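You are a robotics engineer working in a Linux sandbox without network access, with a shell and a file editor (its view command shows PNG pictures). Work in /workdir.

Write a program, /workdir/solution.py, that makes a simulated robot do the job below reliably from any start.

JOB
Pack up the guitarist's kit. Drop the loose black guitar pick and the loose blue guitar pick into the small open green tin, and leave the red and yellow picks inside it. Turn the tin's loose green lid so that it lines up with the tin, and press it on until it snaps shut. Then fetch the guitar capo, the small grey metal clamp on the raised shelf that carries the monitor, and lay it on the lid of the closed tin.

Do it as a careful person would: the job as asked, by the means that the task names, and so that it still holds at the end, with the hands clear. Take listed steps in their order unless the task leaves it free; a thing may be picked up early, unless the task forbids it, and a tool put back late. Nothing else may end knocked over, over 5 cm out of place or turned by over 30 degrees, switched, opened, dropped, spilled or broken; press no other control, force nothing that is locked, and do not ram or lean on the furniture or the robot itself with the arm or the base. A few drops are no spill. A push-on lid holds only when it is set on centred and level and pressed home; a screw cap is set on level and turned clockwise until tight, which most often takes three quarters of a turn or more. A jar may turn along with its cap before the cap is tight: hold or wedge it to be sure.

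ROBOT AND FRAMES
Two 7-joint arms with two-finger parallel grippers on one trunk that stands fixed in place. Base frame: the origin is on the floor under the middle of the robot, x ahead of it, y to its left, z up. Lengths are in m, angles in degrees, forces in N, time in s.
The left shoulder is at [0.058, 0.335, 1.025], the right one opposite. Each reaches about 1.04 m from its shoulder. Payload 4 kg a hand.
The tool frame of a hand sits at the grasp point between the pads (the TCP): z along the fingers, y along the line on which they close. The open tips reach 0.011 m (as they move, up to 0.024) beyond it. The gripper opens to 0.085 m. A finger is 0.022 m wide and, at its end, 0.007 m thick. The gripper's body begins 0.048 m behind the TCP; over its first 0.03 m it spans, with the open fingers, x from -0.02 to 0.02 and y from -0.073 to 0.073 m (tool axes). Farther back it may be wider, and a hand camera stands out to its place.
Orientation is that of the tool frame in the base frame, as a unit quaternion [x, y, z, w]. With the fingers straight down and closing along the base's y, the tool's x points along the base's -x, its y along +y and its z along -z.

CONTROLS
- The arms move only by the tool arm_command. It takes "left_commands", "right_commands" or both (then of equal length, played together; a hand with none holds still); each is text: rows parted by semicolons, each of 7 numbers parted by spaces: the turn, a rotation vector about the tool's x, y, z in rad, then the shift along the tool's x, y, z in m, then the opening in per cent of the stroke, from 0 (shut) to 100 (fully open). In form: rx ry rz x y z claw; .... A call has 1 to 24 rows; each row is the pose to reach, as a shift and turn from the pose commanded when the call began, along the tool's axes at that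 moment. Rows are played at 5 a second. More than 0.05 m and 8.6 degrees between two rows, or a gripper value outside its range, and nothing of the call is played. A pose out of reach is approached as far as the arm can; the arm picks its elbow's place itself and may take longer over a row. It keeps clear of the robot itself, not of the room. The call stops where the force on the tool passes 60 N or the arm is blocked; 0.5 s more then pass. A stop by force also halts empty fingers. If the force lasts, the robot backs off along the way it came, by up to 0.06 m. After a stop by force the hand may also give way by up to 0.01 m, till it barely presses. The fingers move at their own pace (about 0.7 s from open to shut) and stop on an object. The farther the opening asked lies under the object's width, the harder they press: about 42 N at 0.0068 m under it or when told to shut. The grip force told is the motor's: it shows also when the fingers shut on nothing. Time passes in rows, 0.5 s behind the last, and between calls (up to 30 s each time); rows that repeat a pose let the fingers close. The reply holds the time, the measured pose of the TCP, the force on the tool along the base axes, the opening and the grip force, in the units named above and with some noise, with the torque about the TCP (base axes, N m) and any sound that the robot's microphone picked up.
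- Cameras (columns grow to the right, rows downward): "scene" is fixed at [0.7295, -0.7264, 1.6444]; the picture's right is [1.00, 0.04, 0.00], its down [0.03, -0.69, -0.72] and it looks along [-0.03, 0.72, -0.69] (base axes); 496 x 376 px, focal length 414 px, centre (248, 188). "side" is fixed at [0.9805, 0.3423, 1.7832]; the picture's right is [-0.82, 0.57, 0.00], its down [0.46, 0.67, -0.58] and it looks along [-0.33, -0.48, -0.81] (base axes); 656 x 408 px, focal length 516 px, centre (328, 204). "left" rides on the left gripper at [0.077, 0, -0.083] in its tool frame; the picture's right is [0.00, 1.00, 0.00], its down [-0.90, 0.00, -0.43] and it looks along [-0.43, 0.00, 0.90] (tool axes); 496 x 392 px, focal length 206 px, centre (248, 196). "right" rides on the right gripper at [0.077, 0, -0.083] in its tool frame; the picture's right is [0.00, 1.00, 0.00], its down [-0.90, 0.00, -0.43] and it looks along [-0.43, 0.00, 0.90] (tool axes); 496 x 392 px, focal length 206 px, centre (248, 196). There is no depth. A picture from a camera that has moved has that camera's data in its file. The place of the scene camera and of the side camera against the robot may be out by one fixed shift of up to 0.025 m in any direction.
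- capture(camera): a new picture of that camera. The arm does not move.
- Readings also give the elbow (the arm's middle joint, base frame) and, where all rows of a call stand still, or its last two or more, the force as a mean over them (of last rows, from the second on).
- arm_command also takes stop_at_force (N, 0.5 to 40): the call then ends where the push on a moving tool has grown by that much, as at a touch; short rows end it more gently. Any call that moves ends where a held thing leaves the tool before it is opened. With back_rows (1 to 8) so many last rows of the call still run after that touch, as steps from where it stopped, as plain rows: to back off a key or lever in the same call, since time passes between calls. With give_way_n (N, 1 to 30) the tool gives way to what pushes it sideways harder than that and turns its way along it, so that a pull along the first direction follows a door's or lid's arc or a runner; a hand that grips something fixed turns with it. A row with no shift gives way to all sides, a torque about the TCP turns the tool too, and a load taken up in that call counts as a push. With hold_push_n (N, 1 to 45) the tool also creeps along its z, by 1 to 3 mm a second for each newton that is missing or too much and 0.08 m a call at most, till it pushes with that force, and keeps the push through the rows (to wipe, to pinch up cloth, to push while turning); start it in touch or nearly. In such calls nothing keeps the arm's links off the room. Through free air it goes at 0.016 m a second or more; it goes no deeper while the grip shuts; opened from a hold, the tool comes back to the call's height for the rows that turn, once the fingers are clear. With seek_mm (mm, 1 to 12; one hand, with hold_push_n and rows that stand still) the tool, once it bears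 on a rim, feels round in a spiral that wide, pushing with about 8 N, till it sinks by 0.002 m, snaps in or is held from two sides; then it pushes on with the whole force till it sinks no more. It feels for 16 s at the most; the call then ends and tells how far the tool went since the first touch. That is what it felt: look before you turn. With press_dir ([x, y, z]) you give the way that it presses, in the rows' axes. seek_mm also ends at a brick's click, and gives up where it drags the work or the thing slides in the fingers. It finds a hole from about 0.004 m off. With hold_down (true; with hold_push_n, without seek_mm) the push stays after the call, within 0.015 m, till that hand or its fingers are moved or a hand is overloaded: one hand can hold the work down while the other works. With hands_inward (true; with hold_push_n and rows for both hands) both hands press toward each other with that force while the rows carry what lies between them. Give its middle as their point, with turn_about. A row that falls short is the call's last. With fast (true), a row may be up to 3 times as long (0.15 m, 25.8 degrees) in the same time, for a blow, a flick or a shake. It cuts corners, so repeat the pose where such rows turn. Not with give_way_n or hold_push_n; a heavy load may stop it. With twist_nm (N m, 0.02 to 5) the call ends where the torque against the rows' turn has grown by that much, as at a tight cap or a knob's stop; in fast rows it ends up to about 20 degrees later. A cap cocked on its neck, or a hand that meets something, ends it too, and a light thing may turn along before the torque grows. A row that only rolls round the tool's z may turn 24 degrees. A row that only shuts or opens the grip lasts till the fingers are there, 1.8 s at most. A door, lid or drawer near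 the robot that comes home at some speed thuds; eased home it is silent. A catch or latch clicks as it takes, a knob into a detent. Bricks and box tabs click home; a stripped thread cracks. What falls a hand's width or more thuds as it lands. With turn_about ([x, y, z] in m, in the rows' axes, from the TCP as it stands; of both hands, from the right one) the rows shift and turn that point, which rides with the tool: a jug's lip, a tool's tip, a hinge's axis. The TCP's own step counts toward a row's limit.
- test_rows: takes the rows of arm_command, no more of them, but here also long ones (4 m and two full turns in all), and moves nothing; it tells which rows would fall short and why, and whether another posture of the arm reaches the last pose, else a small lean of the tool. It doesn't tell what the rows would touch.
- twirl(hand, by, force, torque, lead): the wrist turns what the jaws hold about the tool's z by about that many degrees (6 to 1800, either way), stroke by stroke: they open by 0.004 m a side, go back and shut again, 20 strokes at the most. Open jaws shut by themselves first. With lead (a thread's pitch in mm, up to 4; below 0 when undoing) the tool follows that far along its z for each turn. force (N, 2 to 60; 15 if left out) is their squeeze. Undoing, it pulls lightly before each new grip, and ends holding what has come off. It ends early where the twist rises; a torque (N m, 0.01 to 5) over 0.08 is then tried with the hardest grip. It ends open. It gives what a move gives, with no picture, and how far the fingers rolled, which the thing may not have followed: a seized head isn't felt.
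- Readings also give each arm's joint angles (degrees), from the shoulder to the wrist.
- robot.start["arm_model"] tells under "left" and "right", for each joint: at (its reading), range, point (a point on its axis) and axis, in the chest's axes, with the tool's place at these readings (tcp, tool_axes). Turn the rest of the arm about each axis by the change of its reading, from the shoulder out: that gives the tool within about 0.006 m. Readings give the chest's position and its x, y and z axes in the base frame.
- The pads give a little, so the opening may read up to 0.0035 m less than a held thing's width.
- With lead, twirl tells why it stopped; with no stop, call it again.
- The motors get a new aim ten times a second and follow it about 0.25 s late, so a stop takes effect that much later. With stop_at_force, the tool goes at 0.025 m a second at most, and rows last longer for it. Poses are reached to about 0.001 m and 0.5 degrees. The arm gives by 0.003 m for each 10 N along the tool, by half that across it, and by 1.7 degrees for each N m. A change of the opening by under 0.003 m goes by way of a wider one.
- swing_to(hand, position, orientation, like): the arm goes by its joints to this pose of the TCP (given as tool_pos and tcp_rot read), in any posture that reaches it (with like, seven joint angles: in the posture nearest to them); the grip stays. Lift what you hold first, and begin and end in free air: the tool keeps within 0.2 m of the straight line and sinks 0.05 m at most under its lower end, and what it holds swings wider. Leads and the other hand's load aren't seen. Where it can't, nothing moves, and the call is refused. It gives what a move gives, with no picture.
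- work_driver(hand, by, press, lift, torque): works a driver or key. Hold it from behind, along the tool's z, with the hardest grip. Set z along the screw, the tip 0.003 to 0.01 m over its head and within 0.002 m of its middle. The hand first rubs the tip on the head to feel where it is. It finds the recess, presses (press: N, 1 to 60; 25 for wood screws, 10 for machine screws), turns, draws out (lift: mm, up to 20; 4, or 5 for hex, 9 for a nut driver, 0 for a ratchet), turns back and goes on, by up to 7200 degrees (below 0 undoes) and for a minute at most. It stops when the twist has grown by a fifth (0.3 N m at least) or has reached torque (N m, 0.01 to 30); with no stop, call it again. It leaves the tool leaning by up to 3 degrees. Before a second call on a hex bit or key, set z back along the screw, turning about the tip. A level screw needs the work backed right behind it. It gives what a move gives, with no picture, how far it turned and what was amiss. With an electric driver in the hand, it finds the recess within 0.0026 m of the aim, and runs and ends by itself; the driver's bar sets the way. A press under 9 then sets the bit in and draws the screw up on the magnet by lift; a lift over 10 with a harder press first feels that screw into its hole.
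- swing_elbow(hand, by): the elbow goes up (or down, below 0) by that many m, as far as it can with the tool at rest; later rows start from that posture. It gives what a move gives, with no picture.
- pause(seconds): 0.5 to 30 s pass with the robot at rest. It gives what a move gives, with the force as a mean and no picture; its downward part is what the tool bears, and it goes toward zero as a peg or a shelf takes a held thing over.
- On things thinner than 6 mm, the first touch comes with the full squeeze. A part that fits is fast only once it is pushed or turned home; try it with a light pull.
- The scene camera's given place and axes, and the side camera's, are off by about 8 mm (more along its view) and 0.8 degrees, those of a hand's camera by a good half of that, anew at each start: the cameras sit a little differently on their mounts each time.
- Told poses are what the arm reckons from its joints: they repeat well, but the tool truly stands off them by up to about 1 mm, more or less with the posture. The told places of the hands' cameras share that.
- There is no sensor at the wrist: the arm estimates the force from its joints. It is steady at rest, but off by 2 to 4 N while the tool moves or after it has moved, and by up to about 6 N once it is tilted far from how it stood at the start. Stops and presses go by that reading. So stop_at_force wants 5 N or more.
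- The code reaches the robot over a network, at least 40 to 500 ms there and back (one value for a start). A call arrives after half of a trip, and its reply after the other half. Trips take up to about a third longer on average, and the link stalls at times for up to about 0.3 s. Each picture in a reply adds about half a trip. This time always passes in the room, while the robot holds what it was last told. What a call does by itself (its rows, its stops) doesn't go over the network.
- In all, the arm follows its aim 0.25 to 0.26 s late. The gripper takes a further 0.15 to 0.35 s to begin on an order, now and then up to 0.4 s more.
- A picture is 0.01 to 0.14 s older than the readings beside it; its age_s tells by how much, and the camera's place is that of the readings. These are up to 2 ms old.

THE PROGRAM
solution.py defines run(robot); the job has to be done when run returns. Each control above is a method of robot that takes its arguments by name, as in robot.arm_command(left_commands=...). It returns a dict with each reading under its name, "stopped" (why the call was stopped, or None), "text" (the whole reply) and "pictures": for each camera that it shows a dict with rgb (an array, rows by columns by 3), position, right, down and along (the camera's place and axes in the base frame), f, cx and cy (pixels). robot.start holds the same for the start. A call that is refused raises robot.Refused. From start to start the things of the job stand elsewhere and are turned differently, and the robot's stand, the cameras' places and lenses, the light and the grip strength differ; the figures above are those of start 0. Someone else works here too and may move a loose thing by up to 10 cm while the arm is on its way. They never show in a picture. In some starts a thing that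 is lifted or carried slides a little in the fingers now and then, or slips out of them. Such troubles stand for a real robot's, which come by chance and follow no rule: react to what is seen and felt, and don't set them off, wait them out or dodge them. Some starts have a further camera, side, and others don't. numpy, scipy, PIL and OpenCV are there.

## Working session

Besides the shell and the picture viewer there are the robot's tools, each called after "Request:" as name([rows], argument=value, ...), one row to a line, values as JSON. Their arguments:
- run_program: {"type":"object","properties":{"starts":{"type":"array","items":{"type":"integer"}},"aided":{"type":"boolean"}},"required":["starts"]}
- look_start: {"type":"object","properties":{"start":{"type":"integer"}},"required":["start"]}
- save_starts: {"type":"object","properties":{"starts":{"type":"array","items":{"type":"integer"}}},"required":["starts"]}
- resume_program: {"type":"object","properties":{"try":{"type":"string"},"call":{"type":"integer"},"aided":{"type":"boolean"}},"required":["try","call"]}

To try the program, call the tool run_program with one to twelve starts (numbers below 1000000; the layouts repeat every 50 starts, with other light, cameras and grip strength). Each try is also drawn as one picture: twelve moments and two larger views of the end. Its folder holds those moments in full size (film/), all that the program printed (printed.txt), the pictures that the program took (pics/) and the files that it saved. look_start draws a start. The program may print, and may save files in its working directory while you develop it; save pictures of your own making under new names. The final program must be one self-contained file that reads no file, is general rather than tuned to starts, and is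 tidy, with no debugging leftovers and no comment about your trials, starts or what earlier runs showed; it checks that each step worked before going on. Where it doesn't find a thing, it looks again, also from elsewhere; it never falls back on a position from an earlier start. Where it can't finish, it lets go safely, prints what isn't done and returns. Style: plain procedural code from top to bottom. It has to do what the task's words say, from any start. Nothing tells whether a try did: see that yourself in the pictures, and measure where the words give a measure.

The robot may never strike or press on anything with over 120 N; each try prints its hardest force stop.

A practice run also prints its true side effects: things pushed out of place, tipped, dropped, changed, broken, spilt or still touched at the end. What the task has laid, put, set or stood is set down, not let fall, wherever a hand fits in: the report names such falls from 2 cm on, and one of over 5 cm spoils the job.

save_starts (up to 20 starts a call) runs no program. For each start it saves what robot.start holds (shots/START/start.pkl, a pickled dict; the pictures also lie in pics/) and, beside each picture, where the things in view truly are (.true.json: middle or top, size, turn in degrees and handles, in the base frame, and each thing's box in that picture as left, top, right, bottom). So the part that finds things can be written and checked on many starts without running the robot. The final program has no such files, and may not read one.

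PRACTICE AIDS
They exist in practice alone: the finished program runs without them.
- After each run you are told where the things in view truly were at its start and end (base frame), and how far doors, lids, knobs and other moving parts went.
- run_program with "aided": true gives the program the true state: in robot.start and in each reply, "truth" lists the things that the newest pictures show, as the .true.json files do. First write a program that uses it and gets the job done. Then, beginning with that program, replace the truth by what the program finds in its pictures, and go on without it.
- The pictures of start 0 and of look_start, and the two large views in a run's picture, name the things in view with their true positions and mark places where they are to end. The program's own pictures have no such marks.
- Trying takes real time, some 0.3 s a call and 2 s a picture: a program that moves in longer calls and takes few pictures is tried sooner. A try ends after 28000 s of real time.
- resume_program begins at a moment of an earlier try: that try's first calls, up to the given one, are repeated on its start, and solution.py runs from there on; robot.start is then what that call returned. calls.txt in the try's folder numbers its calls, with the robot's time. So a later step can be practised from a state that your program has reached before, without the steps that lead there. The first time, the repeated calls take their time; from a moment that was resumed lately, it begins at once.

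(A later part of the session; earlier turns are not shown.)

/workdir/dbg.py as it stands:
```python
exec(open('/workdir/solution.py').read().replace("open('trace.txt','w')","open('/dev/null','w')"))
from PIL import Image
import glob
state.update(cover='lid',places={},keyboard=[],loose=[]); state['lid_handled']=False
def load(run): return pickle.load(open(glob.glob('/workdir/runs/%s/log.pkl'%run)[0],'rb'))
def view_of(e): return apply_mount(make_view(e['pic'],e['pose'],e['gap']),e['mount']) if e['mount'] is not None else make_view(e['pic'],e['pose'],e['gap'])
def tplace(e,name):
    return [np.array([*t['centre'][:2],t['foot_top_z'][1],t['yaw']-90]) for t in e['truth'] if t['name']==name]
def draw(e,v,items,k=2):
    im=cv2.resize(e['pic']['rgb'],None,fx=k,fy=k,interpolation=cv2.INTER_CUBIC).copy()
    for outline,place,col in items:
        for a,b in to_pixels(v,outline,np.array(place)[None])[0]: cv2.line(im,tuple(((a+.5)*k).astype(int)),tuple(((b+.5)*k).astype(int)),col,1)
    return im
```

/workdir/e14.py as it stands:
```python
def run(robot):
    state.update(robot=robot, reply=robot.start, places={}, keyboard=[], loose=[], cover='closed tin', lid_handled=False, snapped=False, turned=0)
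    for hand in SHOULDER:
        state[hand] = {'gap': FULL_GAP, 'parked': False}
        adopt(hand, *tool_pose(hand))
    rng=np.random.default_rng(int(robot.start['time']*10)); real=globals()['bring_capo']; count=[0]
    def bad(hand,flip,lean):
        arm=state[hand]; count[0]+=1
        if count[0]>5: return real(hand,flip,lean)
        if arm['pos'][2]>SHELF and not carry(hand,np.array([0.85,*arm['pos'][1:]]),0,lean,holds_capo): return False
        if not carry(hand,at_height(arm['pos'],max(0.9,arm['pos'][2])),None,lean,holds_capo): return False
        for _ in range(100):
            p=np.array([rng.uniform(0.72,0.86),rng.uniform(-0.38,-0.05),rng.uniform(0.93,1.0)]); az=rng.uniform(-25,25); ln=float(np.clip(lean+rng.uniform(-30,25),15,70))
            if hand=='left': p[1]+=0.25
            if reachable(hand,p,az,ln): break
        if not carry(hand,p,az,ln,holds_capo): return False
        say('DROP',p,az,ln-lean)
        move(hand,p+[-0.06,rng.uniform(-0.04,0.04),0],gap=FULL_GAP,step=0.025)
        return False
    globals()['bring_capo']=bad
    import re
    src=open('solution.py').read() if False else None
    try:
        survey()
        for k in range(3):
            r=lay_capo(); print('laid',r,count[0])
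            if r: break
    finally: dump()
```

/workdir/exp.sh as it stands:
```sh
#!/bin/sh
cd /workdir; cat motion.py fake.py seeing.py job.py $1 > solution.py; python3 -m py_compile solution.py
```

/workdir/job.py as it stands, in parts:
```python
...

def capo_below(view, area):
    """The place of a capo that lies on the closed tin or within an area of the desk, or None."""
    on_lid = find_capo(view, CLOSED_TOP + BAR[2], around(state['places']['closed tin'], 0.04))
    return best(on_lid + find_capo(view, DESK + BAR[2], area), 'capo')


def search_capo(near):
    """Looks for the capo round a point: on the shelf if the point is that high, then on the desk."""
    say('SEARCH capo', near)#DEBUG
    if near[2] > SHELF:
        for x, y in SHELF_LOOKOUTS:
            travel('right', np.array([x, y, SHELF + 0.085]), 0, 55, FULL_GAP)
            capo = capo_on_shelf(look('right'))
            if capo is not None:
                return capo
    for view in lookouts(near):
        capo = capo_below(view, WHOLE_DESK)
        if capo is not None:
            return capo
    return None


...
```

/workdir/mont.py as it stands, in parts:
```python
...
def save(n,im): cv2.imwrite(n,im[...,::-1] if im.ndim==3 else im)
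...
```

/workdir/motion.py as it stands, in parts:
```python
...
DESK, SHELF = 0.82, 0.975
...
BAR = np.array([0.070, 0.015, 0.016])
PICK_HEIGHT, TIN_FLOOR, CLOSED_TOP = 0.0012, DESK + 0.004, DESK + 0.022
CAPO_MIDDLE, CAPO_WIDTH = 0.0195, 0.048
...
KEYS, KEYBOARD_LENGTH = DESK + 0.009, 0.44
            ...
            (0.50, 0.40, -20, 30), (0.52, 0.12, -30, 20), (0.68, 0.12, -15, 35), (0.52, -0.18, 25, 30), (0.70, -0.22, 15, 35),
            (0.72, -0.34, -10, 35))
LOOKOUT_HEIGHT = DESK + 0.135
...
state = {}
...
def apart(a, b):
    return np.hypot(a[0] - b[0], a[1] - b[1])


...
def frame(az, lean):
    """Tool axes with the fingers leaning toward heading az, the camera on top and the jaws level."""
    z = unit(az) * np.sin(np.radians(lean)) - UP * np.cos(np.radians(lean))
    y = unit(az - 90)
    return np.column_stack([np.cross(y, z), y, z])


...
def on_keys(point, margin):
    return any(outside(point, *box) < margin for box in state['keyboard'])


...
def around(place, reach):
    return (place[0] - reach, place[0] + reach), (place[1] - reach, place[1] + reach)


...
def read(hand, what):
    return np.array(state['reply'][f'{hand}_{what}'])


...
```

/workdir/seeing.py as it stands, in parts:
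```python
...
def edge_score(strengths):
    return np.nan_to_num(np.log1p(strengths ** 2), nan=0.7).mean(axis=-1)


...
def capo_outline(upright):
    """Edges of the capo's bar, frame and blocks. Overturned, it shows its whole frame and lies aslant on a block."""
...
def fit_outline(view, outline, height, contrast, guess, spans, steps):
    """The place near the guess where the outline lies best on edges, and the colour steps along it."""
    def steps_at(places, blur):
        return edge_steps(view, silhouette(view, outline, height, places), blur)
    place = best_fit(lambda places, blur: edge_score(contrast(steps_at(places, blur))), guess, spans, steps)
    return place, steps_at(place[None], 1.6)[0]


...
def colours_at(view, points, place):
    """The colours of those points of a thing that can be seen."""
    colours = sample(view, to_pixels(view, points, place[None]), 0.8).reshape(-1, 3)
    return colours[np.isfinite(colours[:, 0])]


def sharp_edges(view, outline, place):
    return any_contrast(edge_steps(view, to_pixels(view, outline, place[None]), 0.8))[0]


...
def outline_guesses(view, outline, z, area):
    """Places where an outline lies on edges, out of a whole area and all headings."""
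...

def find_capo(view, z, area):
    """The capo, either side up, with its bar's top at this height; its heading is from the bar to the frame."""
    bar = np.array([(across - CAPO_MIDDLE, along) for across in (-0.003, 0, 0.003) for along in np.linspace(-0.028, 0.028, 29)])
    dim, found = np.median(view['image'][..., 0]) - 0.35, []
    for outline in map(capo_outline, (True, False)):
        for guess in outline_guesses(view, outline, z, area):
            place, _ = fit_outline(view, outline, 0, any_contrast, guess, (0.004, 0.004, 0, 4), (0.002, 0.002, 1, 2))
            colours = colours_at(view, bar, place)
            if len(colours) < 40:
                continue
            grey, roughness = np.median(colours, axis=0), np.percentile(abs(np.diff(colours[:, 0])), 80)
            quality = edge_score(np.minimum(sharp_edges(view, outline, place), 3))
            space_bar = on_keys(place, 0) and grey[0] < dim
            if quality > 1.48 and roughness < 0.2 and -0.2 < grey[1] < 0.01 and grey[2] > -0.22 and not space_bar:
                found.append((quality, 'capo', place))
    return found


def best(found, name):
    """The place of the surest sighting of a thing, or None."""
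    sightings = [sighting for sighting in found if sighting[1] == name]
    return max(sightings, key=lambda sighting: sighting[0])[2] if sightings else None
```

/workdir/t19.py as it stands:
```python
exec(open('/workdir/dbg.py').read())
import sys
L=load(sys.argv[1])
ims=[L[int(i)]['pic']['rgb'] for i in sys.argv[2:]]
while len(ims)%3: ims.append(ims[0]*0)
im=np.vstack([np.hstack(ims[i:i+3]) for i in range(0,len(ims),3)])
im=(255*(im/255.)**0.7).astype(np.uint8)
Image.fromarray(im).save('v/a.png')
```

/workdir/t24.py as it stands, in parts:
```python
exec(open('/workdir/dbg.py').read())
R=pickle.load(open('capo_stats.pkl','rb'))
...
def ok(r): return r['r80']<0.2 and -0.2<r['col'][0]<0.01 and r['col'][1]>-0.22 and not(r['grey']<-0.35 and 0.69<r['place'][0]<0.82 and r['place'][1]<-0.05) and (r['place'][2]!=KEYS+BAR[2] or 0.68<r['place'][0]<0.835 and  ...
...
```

View /workdir/v/a.png

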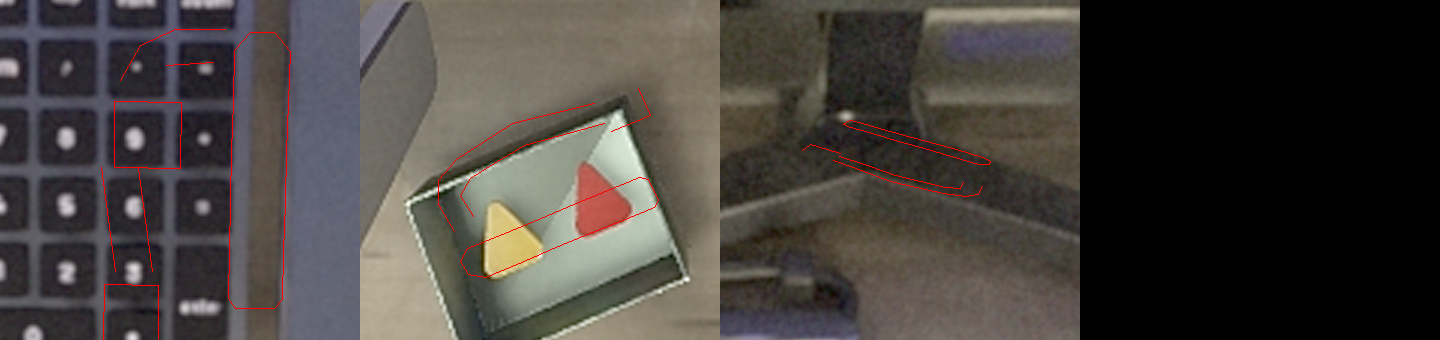

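```bash
cd /workdir; cat > t27.py <<'E'
exec(open('/workdir/t24.py').read().split("for k in('q'")[0])
F=[r for r in R if r['d']>0.06 and ok(r) and r['q']>1.48]
cache={}
def vw(r):
    if r['f'] not in cache: cache.clear(); cache[r['f']]=load(r['f'])
    L=cache[r['f']]; e=L[r['i']]; e['mount']={x['hand']:x['mount'] for x in L if x['mount'] is not None}[e['hand']]; return view_of(e)
for r in sorted(T+F,key=lambda r:r['f']):
    v=vw(r); s=1 if r['up'] else -1
    lever=np.linspace((0.036-CAPO_MIDDLE,0,-0.006 if r['up'] else 0.008),(0.032-CAPO_MIDDLE,0.028*s,-0.006 if r['up'] else 0.007),15)
    c=colours_at(v,lever,r['place'])[:,0]
    r['lr']=np.ptp(np.percentile(c,[10,90])) if len(c)>5 else 0; r['ld']=np.abs(np.diff(c)).mean() if len(c)>5 else 0
    ed=np.nan_to_num(r['ed'],nan=1); r['ends']=min(ed[5:8].mean(),ed[13:16].mean()); r['ends2']=(ed[5:8].mean()+ed[13:16].mean())/2
for k in('lr','ld','ends','ends2'): print(k,'true',np.percentile([r[k] for r in T],[0,2,5,10,50,90,95,98,100]).round(2),'false',np.percentile([r[k] for r in F],[0,2,5,10,50,90,98,100]).round(2))
E
python3 t27.py
```

```text
16 146 158Traceback (most recent call last):
  File "/workdir/t27.py", line 8, in <module>
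    v=vw(r); s=1 if r['up'] else -1
  File "/workdir/t27.py", line 5, in vw
    if r['f'] not in cache: cache.clear(); cache[r['f']]=load(r['f'])
                                                         ~~~~^^^^^^^^
  File "<string>", line 5, in load
IndexError: list index out of range
```

```bash
cd /workdir; sed -i "s/cache\[r\['f'\]\]=load(r\['f'\])/cache[r['f']]=load(r['f'].replace('024_start10','024_start104'))/" t27.py; python3 t27.py
```

```text
16 146 158
lr true [0.04 0.06 0.08 0.09 0.2  0.43 0.49 0.52 1.  ] false [0.2  0.23 0.36 0.5  0.9  1.58 1.63 1.63]
ld true [0.01 0.02 0.02 0.02 0.05 0.08 0.1  0.11 0.3 ] false [0.06 0.06 0.11 0.16 0.32 0.41 0.45 0.47]
ends true [0.45 0.83 0.96 1.   2.24 4.6  4.77 5.13 5.55] false [0.68 0.82 0.89 0.96 1.19 1.47 1.93 2.28]
ends2 true [1.23 1.77 1.95 2.09 3.15 4.95 5.32 5.68 6.78] false [1.02 1.2  1.45 1.52 1.73 2.18 4.29 4.85]
```

```bash
cd /workdir; cat >> t27.py <<'E'
for r in [r for r in F if r['ld']<0.15]+[r for r in T if r['ld']>0.1]: print(r['true'],r['f'],r['i'],r['tag'][:6],int(r['up']),'q %.2f ld %.2f ends2 %.1f grey %.2f'%(r['q'],r['ld'],r['ends2'],r['grey']),r['place'].round(3))
E
python3 t27.py | tail -n +5
```

```text
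ends2 true [1.23 1.77 1.95 2.09 3.15 4.95 5.32 5.68 6.78] false [1.02 1.2  1.45 1.52 1.73 2.18 4.29 4.85]
False 021_start64 5 survey 0 q 1.51 ld 0.06 ends2 4.1 grey 0.49 [ 0.619  0.017  0.836 21.75 ]
False 021_start66 16 search 0 q 1.48 ld 0.06 ends2 4.9 grey -1.04 [  1.056  -0.373   0.991 154.   ]
False 027_start75 102 take_c 1 q 1.83 ld 0.13 ends2 2.5 grey -0.16 [ 0.771 -0.508  0.845 90.438]
True 025_start69 20 take_c 1 q 1.91 ld 0.12 ends2 3.9 grey 0.77 [  0.701  -0.17    0.836 263.625]
True 025_start69 28 take_c 1 q 1.80 ld 0.11 ends2 3.6 grey 0.73 [  0.701  -0.17    0.836 263.688]
True 025_start69 35 lookou 1 q 1.31 ld 0.24 ends2 4.4 grey 0.32 [  0.697  -0.171   0.836 259.875]
True 027_start75 10 lookou 0 q 1.31 ld 0.11 ends2 3.3 grey -0.77 [  0.655  -0.39    0.836 174.938]
True 027_start75 18 lookou 0 q 1.65 ld 0.30 ends2 4.5 grey -0.35 [  0.821  -0.313   0.845 252.375]
```

```bash
cd /workdir; python3 - <<'E'
s=open('seeing.py').read()
a=s.index('def find_capo('); b=s.index('def best(')
s=s[:a]+'''def find_capo(view, z, area):
    """The capo, either side up, with its bar's top at this height; its heading is from the bar to the frame."""
    bar = np.array([(across - CAPO_MIDDLE, along) for across in (-0.003, 0, 0.003) for along in np.linspace(-0.028, 0.028, 29)])
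    dim, found = np.median(view['image'][..., 0]) - 0.35, []
    for upright, lever_end in ((True, (0.0125, 0.028, -0.006)), (False, (0.0125, -0.028, 0.007))):
        outline, lever = capo_outline(upright), np.linspace((0.0165, 0, lever_end[2]), lever_end, 15)
        for guess in outline_guesses(view, outline, z, area):
            place, _ = fit_outline(view, outline, 0, any_contrast, guess, (0.004, 0.004, 0, 4), (0.002, 0.002, 1, 2))
            colours, on_lever = colours_at(view, bar, place), colours_at(view, lever, place)
            if len(colours) < 40:
                continue
            grey = np.median(colours, axis=0)
            smooth = (np.percentile(abs(np.diff(colours[:, 0])), 80) < 0.2
                      and abs(np.diff(on_lever[:, 0])).sum() <= 0.115 * len(on_lever))
            quality = edge_score(np.minimum(sharp_edges(view, outline, place), 3))
            space_bar = on_keys(place, 0) and grey[0] < dim
            if quality > 1.52 and smooth and -0.2 < grey[1] < 0.01 and grey[2] > -0.22 and not space_bar:
                found.append((quality, 'capo', place))
    return found


'''+s[b:]
open('seeing.py','w').write(s)
s=open('job.py').read()
a=s.index('def capo_below('); b=s.index('def search_capo(')
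s=s[:a]+'''def capo_below(view, area):
    """The place of a capo that lies on the closed tin or, within an area, on the desk or the keyboard; or None."""
    found = find_capo(view, CLOSED_TOP + BAR[2], around(state['places']['closed tin'], 0.04)) + find_capo(view, DESK + BAR[2], area)
    found += [sighting for sighting in find_capo(view, KEYS + BAR[2], area) if on_keys(sighting[2], 0.01)]
    return best(found, 'capo')


'''+s[b:]
open('job.py','w').write(s)
s=open('e14.py').read()
s=s.replace("for k in range(3):","for k in range(1):").replace("count[0]>5","count[0]>3")
open('e14.py','w').write(s)
E
./exp.sh e14.py
```

```text
(no output)
```

Request:
resume_program(try="024_start72", call=73, aided=true)

```text
start 72: the program ran to its end; ended at 186 s after 17 calls; force stops 0; side effects: none; picture: runs/028_start72/film.png
truly, at the start (base frame, m): guitar pick middle [0.532, 0.124, 0.821], turned 70.0 degrees; pick tin middle [0.671, -0.014, 0.83], turned -31.0 degrees; guitar pick middle [0.592, 0.11, 0.821], turned -160.0 degrees; guitar capo middle [0.988, -0.308, 0.987], turned -93.0 degrees; tin lid middle [0.63, 0.2, 0.824], turned -90.0 degrees
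truly, at the end (base frame, m): pick tin middle [0.681, -0.017, 0.83], turned -34.0 degrees; guitar capo middle [0.988, -0.308, 0.987], turned -93.0 degrees; tin lid middle [0.681, -0.017, 0.838], turned -34.0 degrees; monitor stand middle [1.04, -0.35, 1.127], turned -90.0 degrees; function nine key middle [0.801, -0.298, 0.827], slid to -0.0 (shut 0.0, open 0.002); function ten key middle [0.801, -0.316, 0.827], slid to -0.0 (shut 0.0, open 0.002); function eight key middle [0.801, -0.279, 0.827], slid to -0.0 (shut 0.0, open 0.002); function eleven key middle [0.801, -0.334, 0.827], slid to -0.0 (shut 0.0, open 0.002); function seven key middle [0.801, -0.261, 0.827], slid to -0.0 (shut 0.0, open 0.002); zero key middle [0.783, -0.307, 0.827], slid to -0.0 (shut 0.0, open 0.002); nine key middle [0.783, -0.289, 0.827], slid to -0.0 (shut 0.0, open 0.002); minus key middle [0.783, -0.325, 0.827], slid to -0.0 (shut 0.0, open 0.002); eight key middle [0.783, -0.27, 0.827], slid to -0.0 (shut 0.0, open 0.002); function twelve key middle [0.801, -0.353, 0.827], slid to -0.0 (shut 0.0, open 0.002); function six key middle [0.801, -0.243, 0.827], slid to -0.0 (shut 0.0, open 0.002); seven key middle [0.783, -0.252, 0.827], slid to -0.0 (shut 0.0, open 0.002)
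truly, parts that move: ctrl key slides from 0 (shut) to 2 (open) mm: -0 at the start, -0 to -0 on the way, -0 at the end; shift key slides from 0 (shut) to 2 (open) mm: -0 at the start, -0 to -0 on the way, -0 at the end; caps key slides from 0 (shut) to 2 (open) mm: -0 at the start, -0 to -0 on the way, -0 at the end; fn key slides from 0 (shut) to 2 (open) mm: -0 at the start, -0 to -0 on the way, -0 at the end; tab key slides from 0 (shut) to 2 (open) mm: -0 at the start, -0 to -0 on the way, -0 at the end; grave key slides from 0 (shut) to 2 (open) mm: -0 at the start, -0 to -0 on the way, -0 at the end; letter a key slides from 0 (shut) to 2 (open) mm: -0 at the start, -0 to -0 on the way, -0 at the end; letter z key slides from 0 (shut) to 2 (open) mm: -0 at the start, -0 to -0 on the way, -0 at the end
laid False 0
```

Request:
resume_program(try="024_start75", call=87, aided=true)

```text
start 75: the program ran to its end; ended at 291 s after 53 calls; force stops 0; side effects: capo tipped; capo was dropped, not set down; picture: runs/029_start75/film.png
truly, at the start (base frame, m): guitar pick middle [0.78, -0.031, 0.821], turned -59.0 degrees; pick tin middle [0.554, 0.026, 0.83], turned 108.0 degrees; guitar pick middle [0.692, 0.017, 0.821], turned -102.0 degrees; guitar capo middle [0.988, -0.308, 0.987], turned -93.0 degrees; tin lid middle [0.63, 0.2, 0.824], turned -90.0 degrees; guitar pick middle [0.535, 0.022, 0.825], turned -162.0 degrees; guitar pick middle [0.57, 0.033, 0.825], turned -162.0 degrees
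truly, at the end (base frame, m): pick tin middle [0.559, 0.025, 0.83], turned 108.0 degrees; guitar capo middle [0.65, -0.38, 0.831], turned -116.0 degrees; tin lid middle [0.559, 0.025, 0.838], turned -72.0 degrees; instant print middle [0.825, 0.472, 0.981], turned -86.0 degrees; gel wrist rest middle [0.596, -0.61, 0.828]; pop filter middle [0.378, -0.865, 1.02], turned to -0.0 degrees (shut 0.0, open -60.0); keypad zero key middle [0.71, -0.472, 0.827], slid to -0.0 (shut 0.0, open 0.002); forward arrow key middle [0.71, -0.44, 0.827], slid to -0.0 (shut 0.0, open 0.002); down arrow key middle [0.71, -0.421, 0.827], slid to -0.0 (shut 0.0, open 0.002); back arrow key middle [0.71, -0.403, 0.827], slid to -0.0 (shut 0.0, open 0.002); adapter drawer middle [0.888, 0.542, 0.887], slid to 0.0 (shut 0.0, open 0.165); second ctrl key middle [0.71, -0.376, 0.827], slid to -0.0 (shut 0.0, open 0.002); instant print middle [0.915, 0.47, 0.981], turned -92.0 degrees; keypad enter key middle [0.719, -0.517, 0.827], slid to -0.0 (shut 0.0, open 0.002); second fn key middle [0.71, -0.353, 0.827], slid to -0.0 (shut 0.0, open 0.002); keypad one key middle [0.728, -0.462, 0.827], slid to -0.0 (shut 0.0, open 0.002)
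truly, parts that move: ctrl key slides from 0 (shut) to 2 (open) mm: -0 at the start, -0 to -0 on the way, -0 at the end; shift key slides from 0 (shut) to 2 (open) mm: -0 at the start, -0 to -0 on the way, -0 at the end; fn key slides from 0 (shut) to 2 (open) mm: -0 at the start, -0 to -0 on the way, -0 at the end; caps key slides from 0 (shut) to 2 (open) mm: -0 at the start, -0 to -0 on the way, -0 at the end; alt key slides from 0 (shut) to 2 (open) mm: -0 at the start, -0 to -0 on the way, -0 at the end; letter z key slides from 0 (shut) to 2 (open) mm: -0 at the start, -0 to -0 on the way, -0 at the end; tab key slides from 0 (shut) to 2 (open) mm: -0 at the start, -0 to -0 on the way, -0 at the end; letter a key slides from 0 (shut) to 2 (open) mm: -0 at the start, -0 to -0 on the way, -0 at the end
laid False 1
```

```bash
cd /workdir; grep -E "LOOK|DROP|CAPO|LAID|SEARCH|saw|KEYB" runs/028_start72/trace.txt | cut -c1-150 | tail -20;  grep -E "LOOK|DROP|CAPO|LAID|SEARCH|saw|KEYB" runs/029_start75/trace.txt | cut -c1-150 | tail -30; cat runs/028_start72/printed.txt
```

```text
LOOK 0 left survey
LOOK 1 left survey
LOOK 2 left survey
LOOK 3 right survey
LOOK 4 right survey
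LOOK 5 right survey
   saw closed tin [ 0.6821 -0.0183  0.842  56.4062] off [ 1.1 -1.3] z 0.0 turn 0.4 tilt 0
KEYBOARD [(array([ 0.7577, -0.327 ,  0.829 ,  0.    ]), (np.float64(0.11549999999999583), 0.44))]
SEARCH capo [ 0.9   -0.3    0.991]
LOOK 6 right search_capo
CAPO [  0.9751  -0.3063   0.991  151.9375] None
LOOK 0 left survey
LOOK 1 left survey
LOOK 2 left survey
LOOK 3 right survey
LOOK 4 right survey
LOOK 5 right survey
   saw closed tin [ 0.5602  0.0263  0.842  17.6562] off [1.2 1.3] z 0.0 turn -0.3 tilt 0
KEYBOARD [(array([ 0.7562, -0.324 ,  0.829 ,  0.    ]), (np.float64(0.11849999999999572), 0.44))]
SEARCH capo [ 0.9   -0.3    0.991]
LOOK 6 right search_capo
CAPO [  0.989   -0.3094   0.991  357.25  ] ('right', 0, 55)
LOOK 7 right take_capo
   saw capo [  0.9868  -0.3094   0.991  355.9375] off [-1.2 -1.4] z -9.0 turn -1.1 tilt 2
DROP [ 0.8187 -0.3592  0.9528] 11.364654099437374 15.0
LAID False
SEARCH capo [ 0.7583 -0.3808  0.9535]
LOOK 8 right lookouts
LOOK 9 right lookouts
LOOK 10 right lookouts
LOOK 11 right lookouts
LOOK 12 right lookouts
LOOK 13 right lookouts
LOOK 14 left lookouts
LOOK 15 left lookouts
LOOK 16 left lookouts
LOOK 17 left lookouts
LOOK 18 left lookouts
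LOOK 19 left lookouts
   saw capo None 
CAPO None None
laid False 0
```

```bash
cd /workdir; cat > t28.py <<'E'
exec(open('/workdir/t24.py').read().split("for k in('q'")[0])
V={}
for r in R:
    if ok(r) and r['d']<0.06: V.setdefault((r['f'],r['i']),[]).append(r)
for k,rs in V.items():
    t=[r for r in rs if r['true']]; f=[r for r in rs if not r['true']]
    if f and (not t or max(r['q'] for r in f)>max(r['q'] for r in t)-0.12):
        b=max(f,key=lambda r:r['q'])
        if b['q']>1.5: print(k,b['tag'][:6],'true',[(int(r['up']),round(float(r['q']),2)) for r in t][:2],'false up',int(b['up']),round(float(b['q']),2),b['place'].round(3),round(b['d'],3))
E
python3 t28.py; python3 t19.py 028_start72 6; cp v/a.png v/b.png; python3 t19.py 029_start75 8 9 10 11 12 13; python3 - <<'E'
from PIL import Image
a=Image.open('/workdir/v/a.png'); b=Image.open('/workdir/v/b.png').crop((124,100,372,296)).resize((496,392),Image.BICUBIC); a.paste(b,(992,392)); a.save('/workdir/v/a.png')
E
```

```text
16 146 158
('021_start54', 23) search true [(1, 1.74)] false up 0 1.73 [  0.974  -0.258   0.991 157.812] 0.014
('024_start10', 18) search true [(1, 1.69), (1, 1.4)] false up 0 1.61 [  0.972  -0.26    0.991 155.625] 0.016
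('024_start69', 23) take_c true [(1, 1.71), (1, 1.76)] false up 0 1.68 [  0.813  -0.311   0.836 296.875] 0.005
('024_start72', 16) search true [(1, 1.69)] false up 0 1.69 [  0.975  -0.307   0.991 152.5  ] 0.013
('025_start69', 6) search true [(1, 1.88)] false up 0 1.78 [  0.972  -0.358   0.991 168.25 ] 0.016
('025_start69', 33) lookou true [] false up 0 1.87 [  0.711  -0.167   0.845 259.188] 0.012
('026_start72', 13) lookou true [(1, 1.99), (1, 2.0)] false up 0 1.93 [  0.748  -0.198   0.836 211.375] 0.039
('027_start75', 31) lookou true [] false up 0 1.54 [  0.753  -0.134   0.845 203.062] 0.015
('027_start75', 32) lookou true [] false up 1 1.83 [  0.748  -0.11    0.845 199.   ] 0.01
('027_start75', 41) lookou true [] false up 1 1.91 [  0.751  -0.119   0.836 199.25 ] 0.003
('027_start75', 162) lookou true [] false up 1 1.9 [  0.75   -0.118   0.836 199.188] 0.003
```

View /workdir/v/a.png

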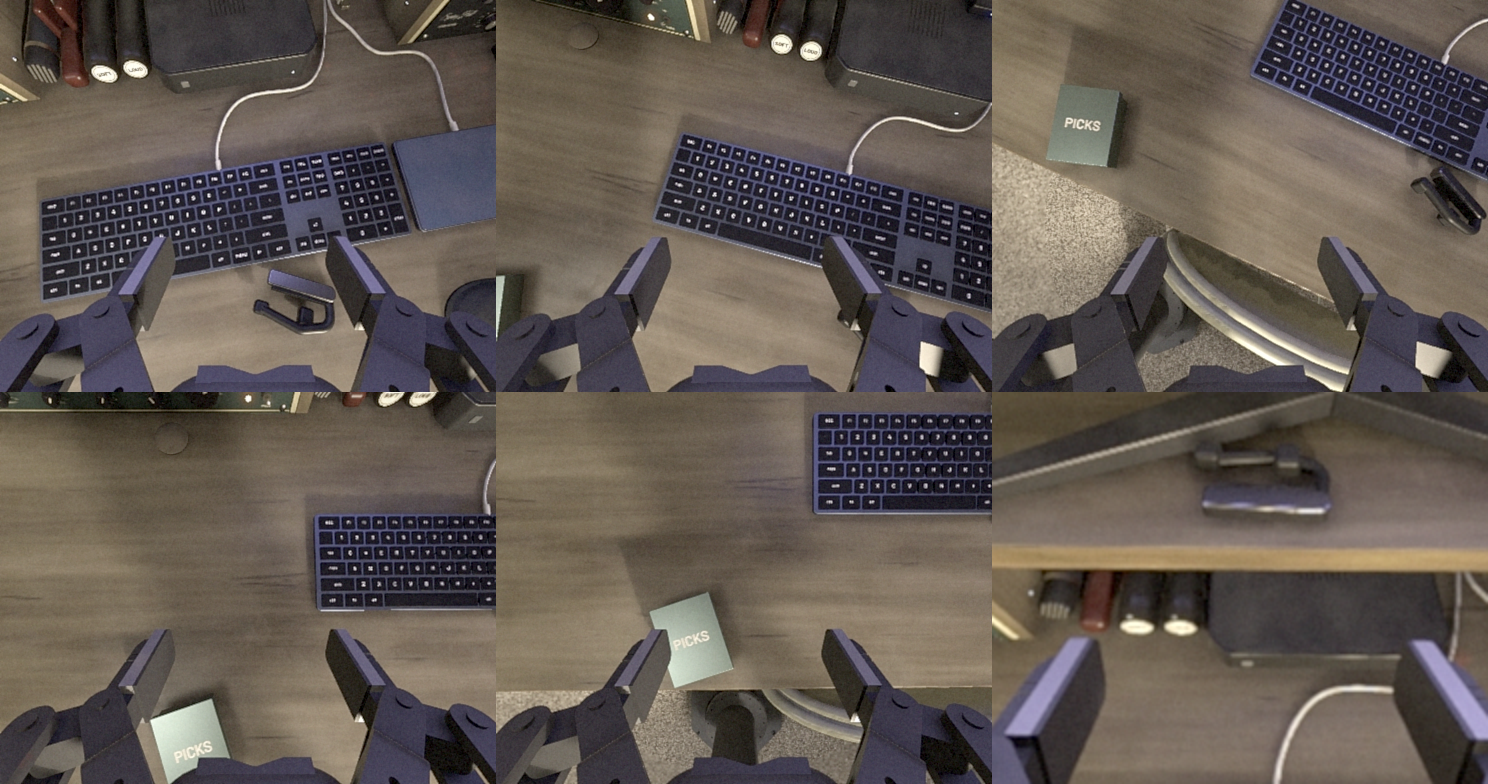

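```bash
cd /workdir; python3 - <<'E'
s=open('seeing.py').read()
s=s.replace('''    """The capo, either side up, with its bar's top at this height; its heading is from the bar to the frame."""''','''    """The capo with its bar's top at this height, below the shelf either side up; its heading is from the bar to the frame."""''')
s=s.replace('''    for upright, lever_end in ((True, (0.0125, 0.028, -0.006)), (False, (0.0125, -0.028, 0.007))):
        outline, lever = capo_outline(upright), np.linspace((0.0165, 0, lever_end[2]), lever_end, 15)
''','''    for upright in (True,) if z > SHELF else (True, False):
        outline = capo_outline(upright)
        lever = np.linspace((0.0165, 0, -0.006), (0.0125, 0.028, -0.006), 15) * ([1, 1, 1] if upright else [1, -1, -1.2])
''')
s=s.replace("found.append((quality, 'capo', place))","found.append((quality + 0.1 * upright, 'capo', place))")
open('seeing.py','w').write(s)
s=open('motion.py').read()
s=s.replace("            (0.72, -0.34, -10, 35))","            (0.72, -0.34, -10, 35), (0.56, -0.38, 0, 25))")
open('motion.py','w').write(s)
E
./exp.sh e14.py
```

```text
(no output)
```

Request:
resume_program(try="024_start72", call=73, aided=true)

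```text
start 72: the program ran to its end; ended at 314 s after 63 calls; force stops 0; side effects: capo was dropped, not set down; picture: runs/030_start72/film.png
truly, at the start (base frame, m): guitar pick middle [0.532, 0.124, 0.821], turned 70.0 degrees; pick tin middle [0.671, -0.014, 0.83], turned -31.0 degrees; guitar pick middle [0.592, 0.11, 0.821], turned -160.0 degrees; guitar capo middle [0.988, -0.308, 0.987], turned -93.0 degrees; tin lid middle [0.63, 0.2, 0.824], turned -90.0 degrees
truly, at the end (base frame, m): pick tin middle [0.681, -0.017, 0.83], turned -34.0 degrees; guitar capo middle [0.697, -0.292, 0.835], turned -100.0 degrees; tin lid middle [0.681, -0.017, 0.838], turned -34.0 degrees; instant print middle [0.825, 0.472, 0.981], turned -86.0 degrees; gel wrist rest middle [0.596, -0.61, 0.828]; keypad zero key middle [0.71, -0.472, 0.827], slid to -0.0 (shut 0.0, open 0.002); pop filter middle [0.378, -0.865, 1.02], turned to -0.0 degrees (shut 0.0, open -60.0); adapter drawer middle [0.888, 0.542, 0.887], slid to 0.0 (shut 0.0, open 0.165); second ctrl key middle [0.71, -0.376, 0.827], slid to -0.0 (shut 0.0, open 0.002); instant print middle [0.915, 0.47, 0.981], turned -92.0 degrees; keypad enter key middle [0.719, -0.517, 0.827], slid to -0.0 (shut 0.0, open 0.002); second shift key middle [0.728, -0.364, 0.827], slid to -0.0 (shut 0.0, open 0.002); instant print middle [0.918, 0.528, 0.981], turned -88.0 degrees; second alt key middle [0.71, -0.309, 0.827], slid to -0.0 (shut 0.0, open 0.002); enter key middle [0.746, -0.369, 0.827], slid to -0.0 (shut 0.0, open 0.002)
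truly, parts that move: ctrl key slides from 0 (shut) to 2 (open) mm: -0 at the start, -0 to -0 on the way, -0 at the end; shift key slides from 0 (shut) to 2 (open) mm: -0 at the start, -0 to -0 on the way, -0 at the end; caps key slides from 0 (shut) to 2 (open) mm: -0 at the start, -0 to -0 on the way, -0 at the end; fn key slides from 0 (shut) to 2 (open) mm: -0 at the start, -0 to -0 on the way, -0 at the end; tab key slides from 0 (shut) to 2 (open) mm: -0 at the start, -0 to -0 on the way, -0 at the end; grave key slides from 0 (shut) to 2 (open) mm: -0 at the start, -0 to -0 on the way, -0 at the end; letter a key slides from 0 (shut) to 2 (open) mm: -0 at the start, -0 to -0 on the way, -0 at the end; letter z key slides from 0 (shut) to 2 (open) mm: -0 at the start, -0 to -0 on the way, -0 at the end
laid False 1
```

Request:
resume_program(try="024_start75", call=87, aided=true)

```text
start 75: the program ran to its end; ended at 375 s after 90 calls; force stops 0; side effects: none; picture: runs/031_start75/film.png
truly, at the start (base frame, m): guitar pick middle [0.78, -0.031, 0.821], turned -59.0 degrees; pick tin middle [0.554, 0.026, 0.83], turned 108.0 degrees; guitar pick middle [0.692, 0.017, 0.821], turned -102.0 degrees; guitar capo middle [0.988, -0.308, 0.987], turned -93.0 degrees; tin lid middle [0.63, 0.2, 0.824], turned -90.0 degrees; guitar pick middle [0.535, 0.022, 0.825], turned -162.0 degrees; guitar pick middle [0.57, 0.033, 0.825], turned -162.0 degrees
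truly, at the end (base frame, m): pick tin middle [0.559, 0.025, 0.83], turned 108.0 degrees; guitar capo middle [0.562, 0.025, 0.852], turned 140.0 degrees; tin lid middle [0.559, 0.025, 0.838], turned -72.0 degrees; ctrl key middle [0.71, -0.128, 0.827], slid to -0.0 (shut 0.0, open 0.002); shift key middle [0.728, -0.135, 0.827], slid to -0.0 (shut 0.0, open 0.002); fn key middle [0.71, -0.154, 0.827], slid to -0.0 (shut 0.0, open 0.002); caps key middle [0.747, -0.131, 0.827], slid to -0.0 (shut 0.0, open 0.002); tab key middle [0.765, -0.128, 0.827], slid to -0.0 (shut 0.0, open 0.002); alt key middle [0.71, -0.177, 0.827], slid to -0.0 (shut 0.0, open 0.002); letter z key middle [0.728, -0.165, 0.827], slid to -0.0 (shut 0.0, open 0.002); letter a key middle [0.747, -0.156, 0.827], slid to -0.0 (shut 0.0, open 0.002); grave key middle [0.783, -0.124, 0.827], slid to -0.0 (shut 0.0, open 0.002); letter q key middle [0.765, -0.151, 0.827], slid to -0.0 (shut 0.0, open 0.002); letter x key middle [0.728, -0.183, 0.827], slid to -0.0 (shut 0.0, open 0.002); letter s key middle [0.747, -0.174, 0.827], slid to -0.0 (shut 0.0, open 0.002); one key middle [0.783, -0.142, 0.827], slid to -0.0 (shut 0.0, open 0.002)
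truly, parts that move: ctrl key slides from 0 (shut) to 2 (open) mm: -0 at the start, -0 to -0 on the way, -0 at the end; shift key slides from 0 (shut) to 2 (open) mm: -0 at the start, -0 to -0 on the way, -0 at the end; fn key slides from 0 (shut) to 2 (open) mm: -0 at the start, -0 to -0 on the way, -0 at the end; caps key slides from 0 (shut) to 2 (open) mm: -0 at the start, -0 to -0 on the way, -0 at the end; alt key slides from 0 (shut) to 2 (open) mm: -0 at the start, -0 to -0 on the way, -0 at the end; letter z key slides from 0 (shut) to 2 (open) mm: -0 at the start, -0 to -0 on the way, -0 at the end; tab key slides from 0 (shut) to 2 (open) mm: -0 at the start, -0 to -0 on the way, -0 at the end; letter a key slides from 0 (shut) to 2 (open) mm: -0 at the start, -0 to -0 on the way, -0 at the end
laid True 4
```

```bash
cd /workdir; grep -E "LOOK|DROP|CAPO|LAID|SEARCH|saw" runs/030_start72/trace.txt | cut -c1-150 | tail -32; python3 t19.py 030_start72 8 9 10 11 12 13
```

```text
LOOK 5 right survey
   saw closed tin [ 0.6818 -0.0187  0.842  56.4062] off [ 0.8 -1.7] z 0.0 turn 0.4 tilt 0
SEARCH capo [ 0.9   -0.3    0.991]
LOOK 6 right search_capo
CAPO [  0.9894  -0.3123   0.991  354.875 ] ('right', 0, 55)
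LOOK 7 right take_capo
   saw capo [  0.9869  -0.3116   0.991  355.8125] off [-1.1 -3.6] z -9.0 turn -1.2 tilt 2
DROP [ 0.7448 -0.3172  0.9703] -17.126988339670657 -19.950796874107
LAID False
SEARCH capo [ 0.6855 -0.288   0.97  ]
LOOK 8 right lookouts
LOOK 9 right lookouts
   saw capo [  0.6924  -0.2894   0.845  351.0625] off [-4.6  2.6] z -7.0 turn 1.1 tilt 9
CAPO [  0.6924  -0.2894   0.845  351.0625] ('right', 0, 20)
LOOK 10 right take_capo
   saw capo None 
SEARCH capo [ 0.6633 -0.2846  0.8795]
LOOK 11 right lookouts
LOOK 12 right lookouts
LOOK 13 right lookouts
LOOK 14 right lookouts
LOOK 15 right lookouts
LOOK 16 right lookouts
LOOK 17 right lookouts
LOOK 18 left lookouts
LOOK 19 left lookouts
LOOK 20 left lookouts
LOOK 21 left lookouts
LOOK 22 left lookouts
LOOK 23 left lookouts
   saw capo None 
CAPO None None
```

View /workdir/v/a.png

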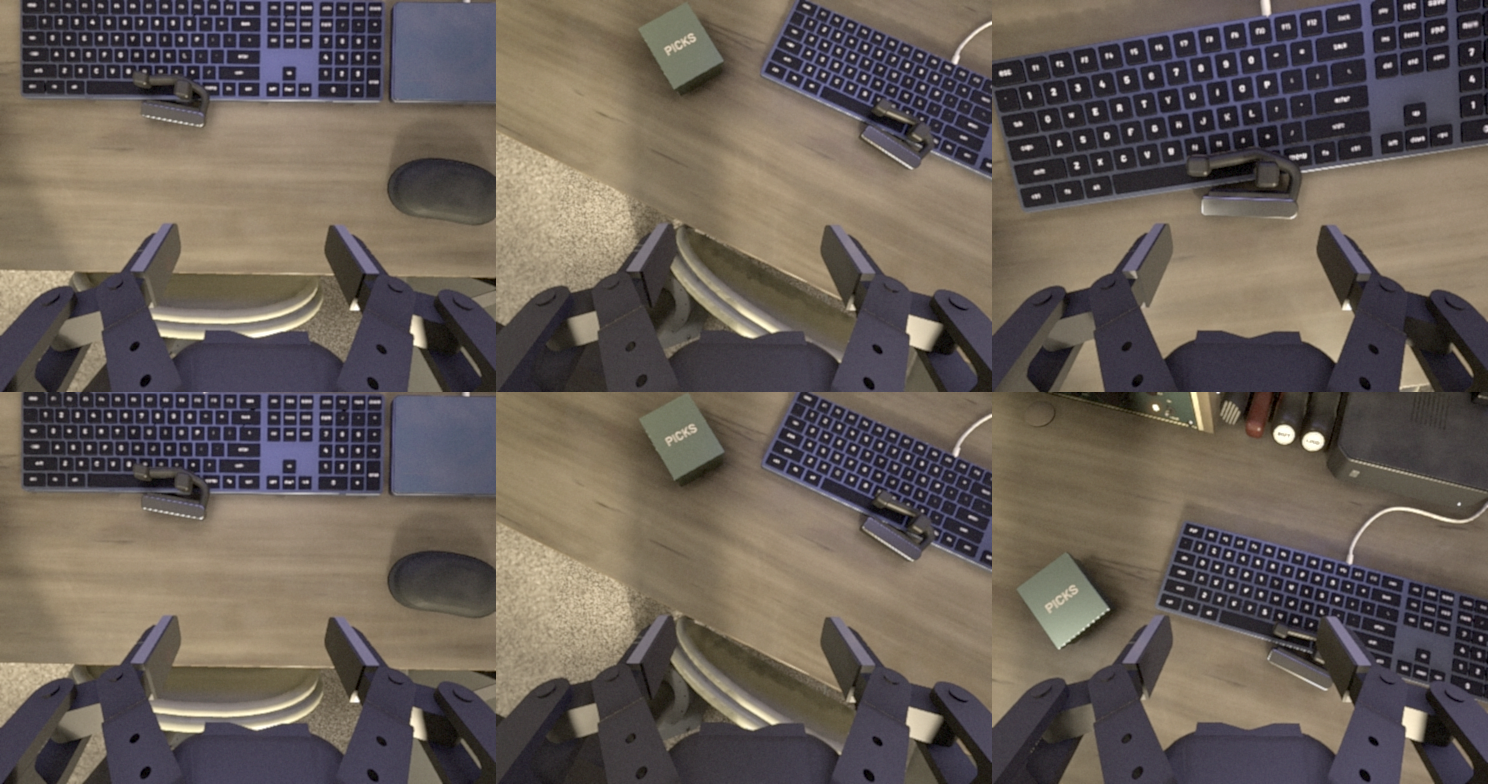

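```bash
cd /workdir; cat > t23.py <<'E'
exec(open('/workdir/dbg.py').read())
import sys
L=load(sys.argv[1]); state['keyboard']=[]
for i in map(int,sys.argv[2:]):
    e=L[i]; view=view_of(e); t=[t for t in e['truth'] if t['name']=='guitar capo'][0]
    bar = np.array([(across - CAPO_MIDDLE, along) for across in (-0.003, 0, 0.003) for along in np.linspace(-0.028, 0.028, 29)])
    for z in (0.836,0.845):
        up=t['tilt']<90
        outline=capo_outline(up); out=[]
        lever = np.linspace((0.0165, 0, -0.006), (0.0125, 0.028, -0.006), 15) * ([1, 1, 1] if up else [1, -1, -1.2])
        for k,guess in enumerate(list(outline_guesses(view, outline, z, around(t['centre'],0.12)))+[np.array([*t['centre'][:2],z,t['yaw']+(90 if up else -90)])]):
            place, _ = fit_outline(view, outline, 0, any_contrast, guess, (0.004, 0.004, 0, 4), (0.002, 0.002, 1, 2))
            c=colours_at(view,bar,place); l=colours_at(view,lever,place)
            if len(c)<40 or apart(place,t['centre'])>0.015: continue
            g=np.median(c,0); es=edge_score(np.minimum(sharp_edges(view, outline, place), 3))
            out.append((round(float(es),2),k,'r80 %.2f lever %.2f'%(np.percentile(abs(np.diff(c[:,0])),80),abs(np.diff(l[:,0])).mean()),(g-[np.median(view['image'][...,0]),0,0]).round(2).tolist(),place.round(3).tolist()))
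        print(i,z,sorted(out)[::-1][:2])
E
python3 t23.py 030_start72 8 9 10 11 12 13
```

```text
8 0.836 [(1.76, 30, 'r80 0.05 lever 0.06', [-0.08, -0.08, -0.05], [0.699, -0.295, 0.836, -11.688])]
8 0.845 [(1.82, 34, 'r80 0.03 lever 0.04', [-0.08, -0.08, -0.06], [0.695, -0.296, 0.845, -8.938]), (1.64, 13, 'r80 0.55 lever 0.19', [-0.61, -0.06, 0.34], [0.704, -0.299, 0.845, 138.375])]
9 0.836 [(1.69, 32, 'r80 0.02 lever 0.12', [-0.21, -0.08, 0.18], [0.697, -0.296, 0.836, -11.0]), (1.69, 28, 'r80 0.02 lever 0.12', [-0.21, -0.08, 0.18], [0.697, -0.296, 0.836, 349.0])]
9 0.845 [(1.94, 31, 'r80 0.02 lever 0.06', [-0.2, -0.08, 0.19], [0.692, -0.289, 0.845, -8.938]), (1.94, 23, 'r80 0.02 lever 0.06', [-0.2, -0.08, 0.19], [0.692, -0.289, 0.845, 351.062])]
10 0.836 [(1.67, 38, 'r80 0.03 lever 0.05', [0.25, -0.07, -0.12], [0.699, -0.295, 0.836, -9.812])]
10 0.845 [(1.5, 37, 'r80 0.04 lever 0.03', [0.25, -0.07, -0.12], [0.7, -0.296, 0.845, -8.25])]
11 0.836 [(1.71, 31, 'r80 0.05 lever 0.07', [-0.08, -0.08, -0.05], [0.699, -0.295, 0.836, -9.188])]
11 0.845 [(1.81, 35, 'r80 0.03 lever 0.04', [-0.08, -0.08, -0.06], [0.695, -0.296, 0.845, -8.75]), (1.63, 9, 'r80 0.60 lever 0.21', [-0.56, -0.06, 0.37], [0.705, -0.299, 0.845, 142.125])]
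12 0.836 [(1.74, 30, 'r80 0.02 lever 0.06', [-0.17, -0.08, 0.2], [0.699, -0.294, 0.836, 351.312]), (1.68, 37, 'r80 0.02 lever 0.17', [-0.2, -0.09, 0.18], [0.697, -0.297, 0.836, -11.375])]
12 0.845 [(1.9, 34, 'r80 0.02 lever 0.07', [-0.18, -0.08, 0.19], [0.692, -0.29, 0.845, -9.0]), (1.9, 27, 'r80 0.02 lever 0.07', [-0.18, -0.08, 0.19], [0.692, -0.29, 0.845, 351.0])]
13 0.836 [(1.6, 24, 'r80 0.02 lever 0.04', [0.12, -0.09, -0.13], [0.699, -0.296, 0.836, -9.812])]
13 0.845 [(1.55, 29, 'r80 0.02 lever 0.03', [0.12, -0.09, -0.13], [0.7, -0.294, 0.845, -8.812])]
```

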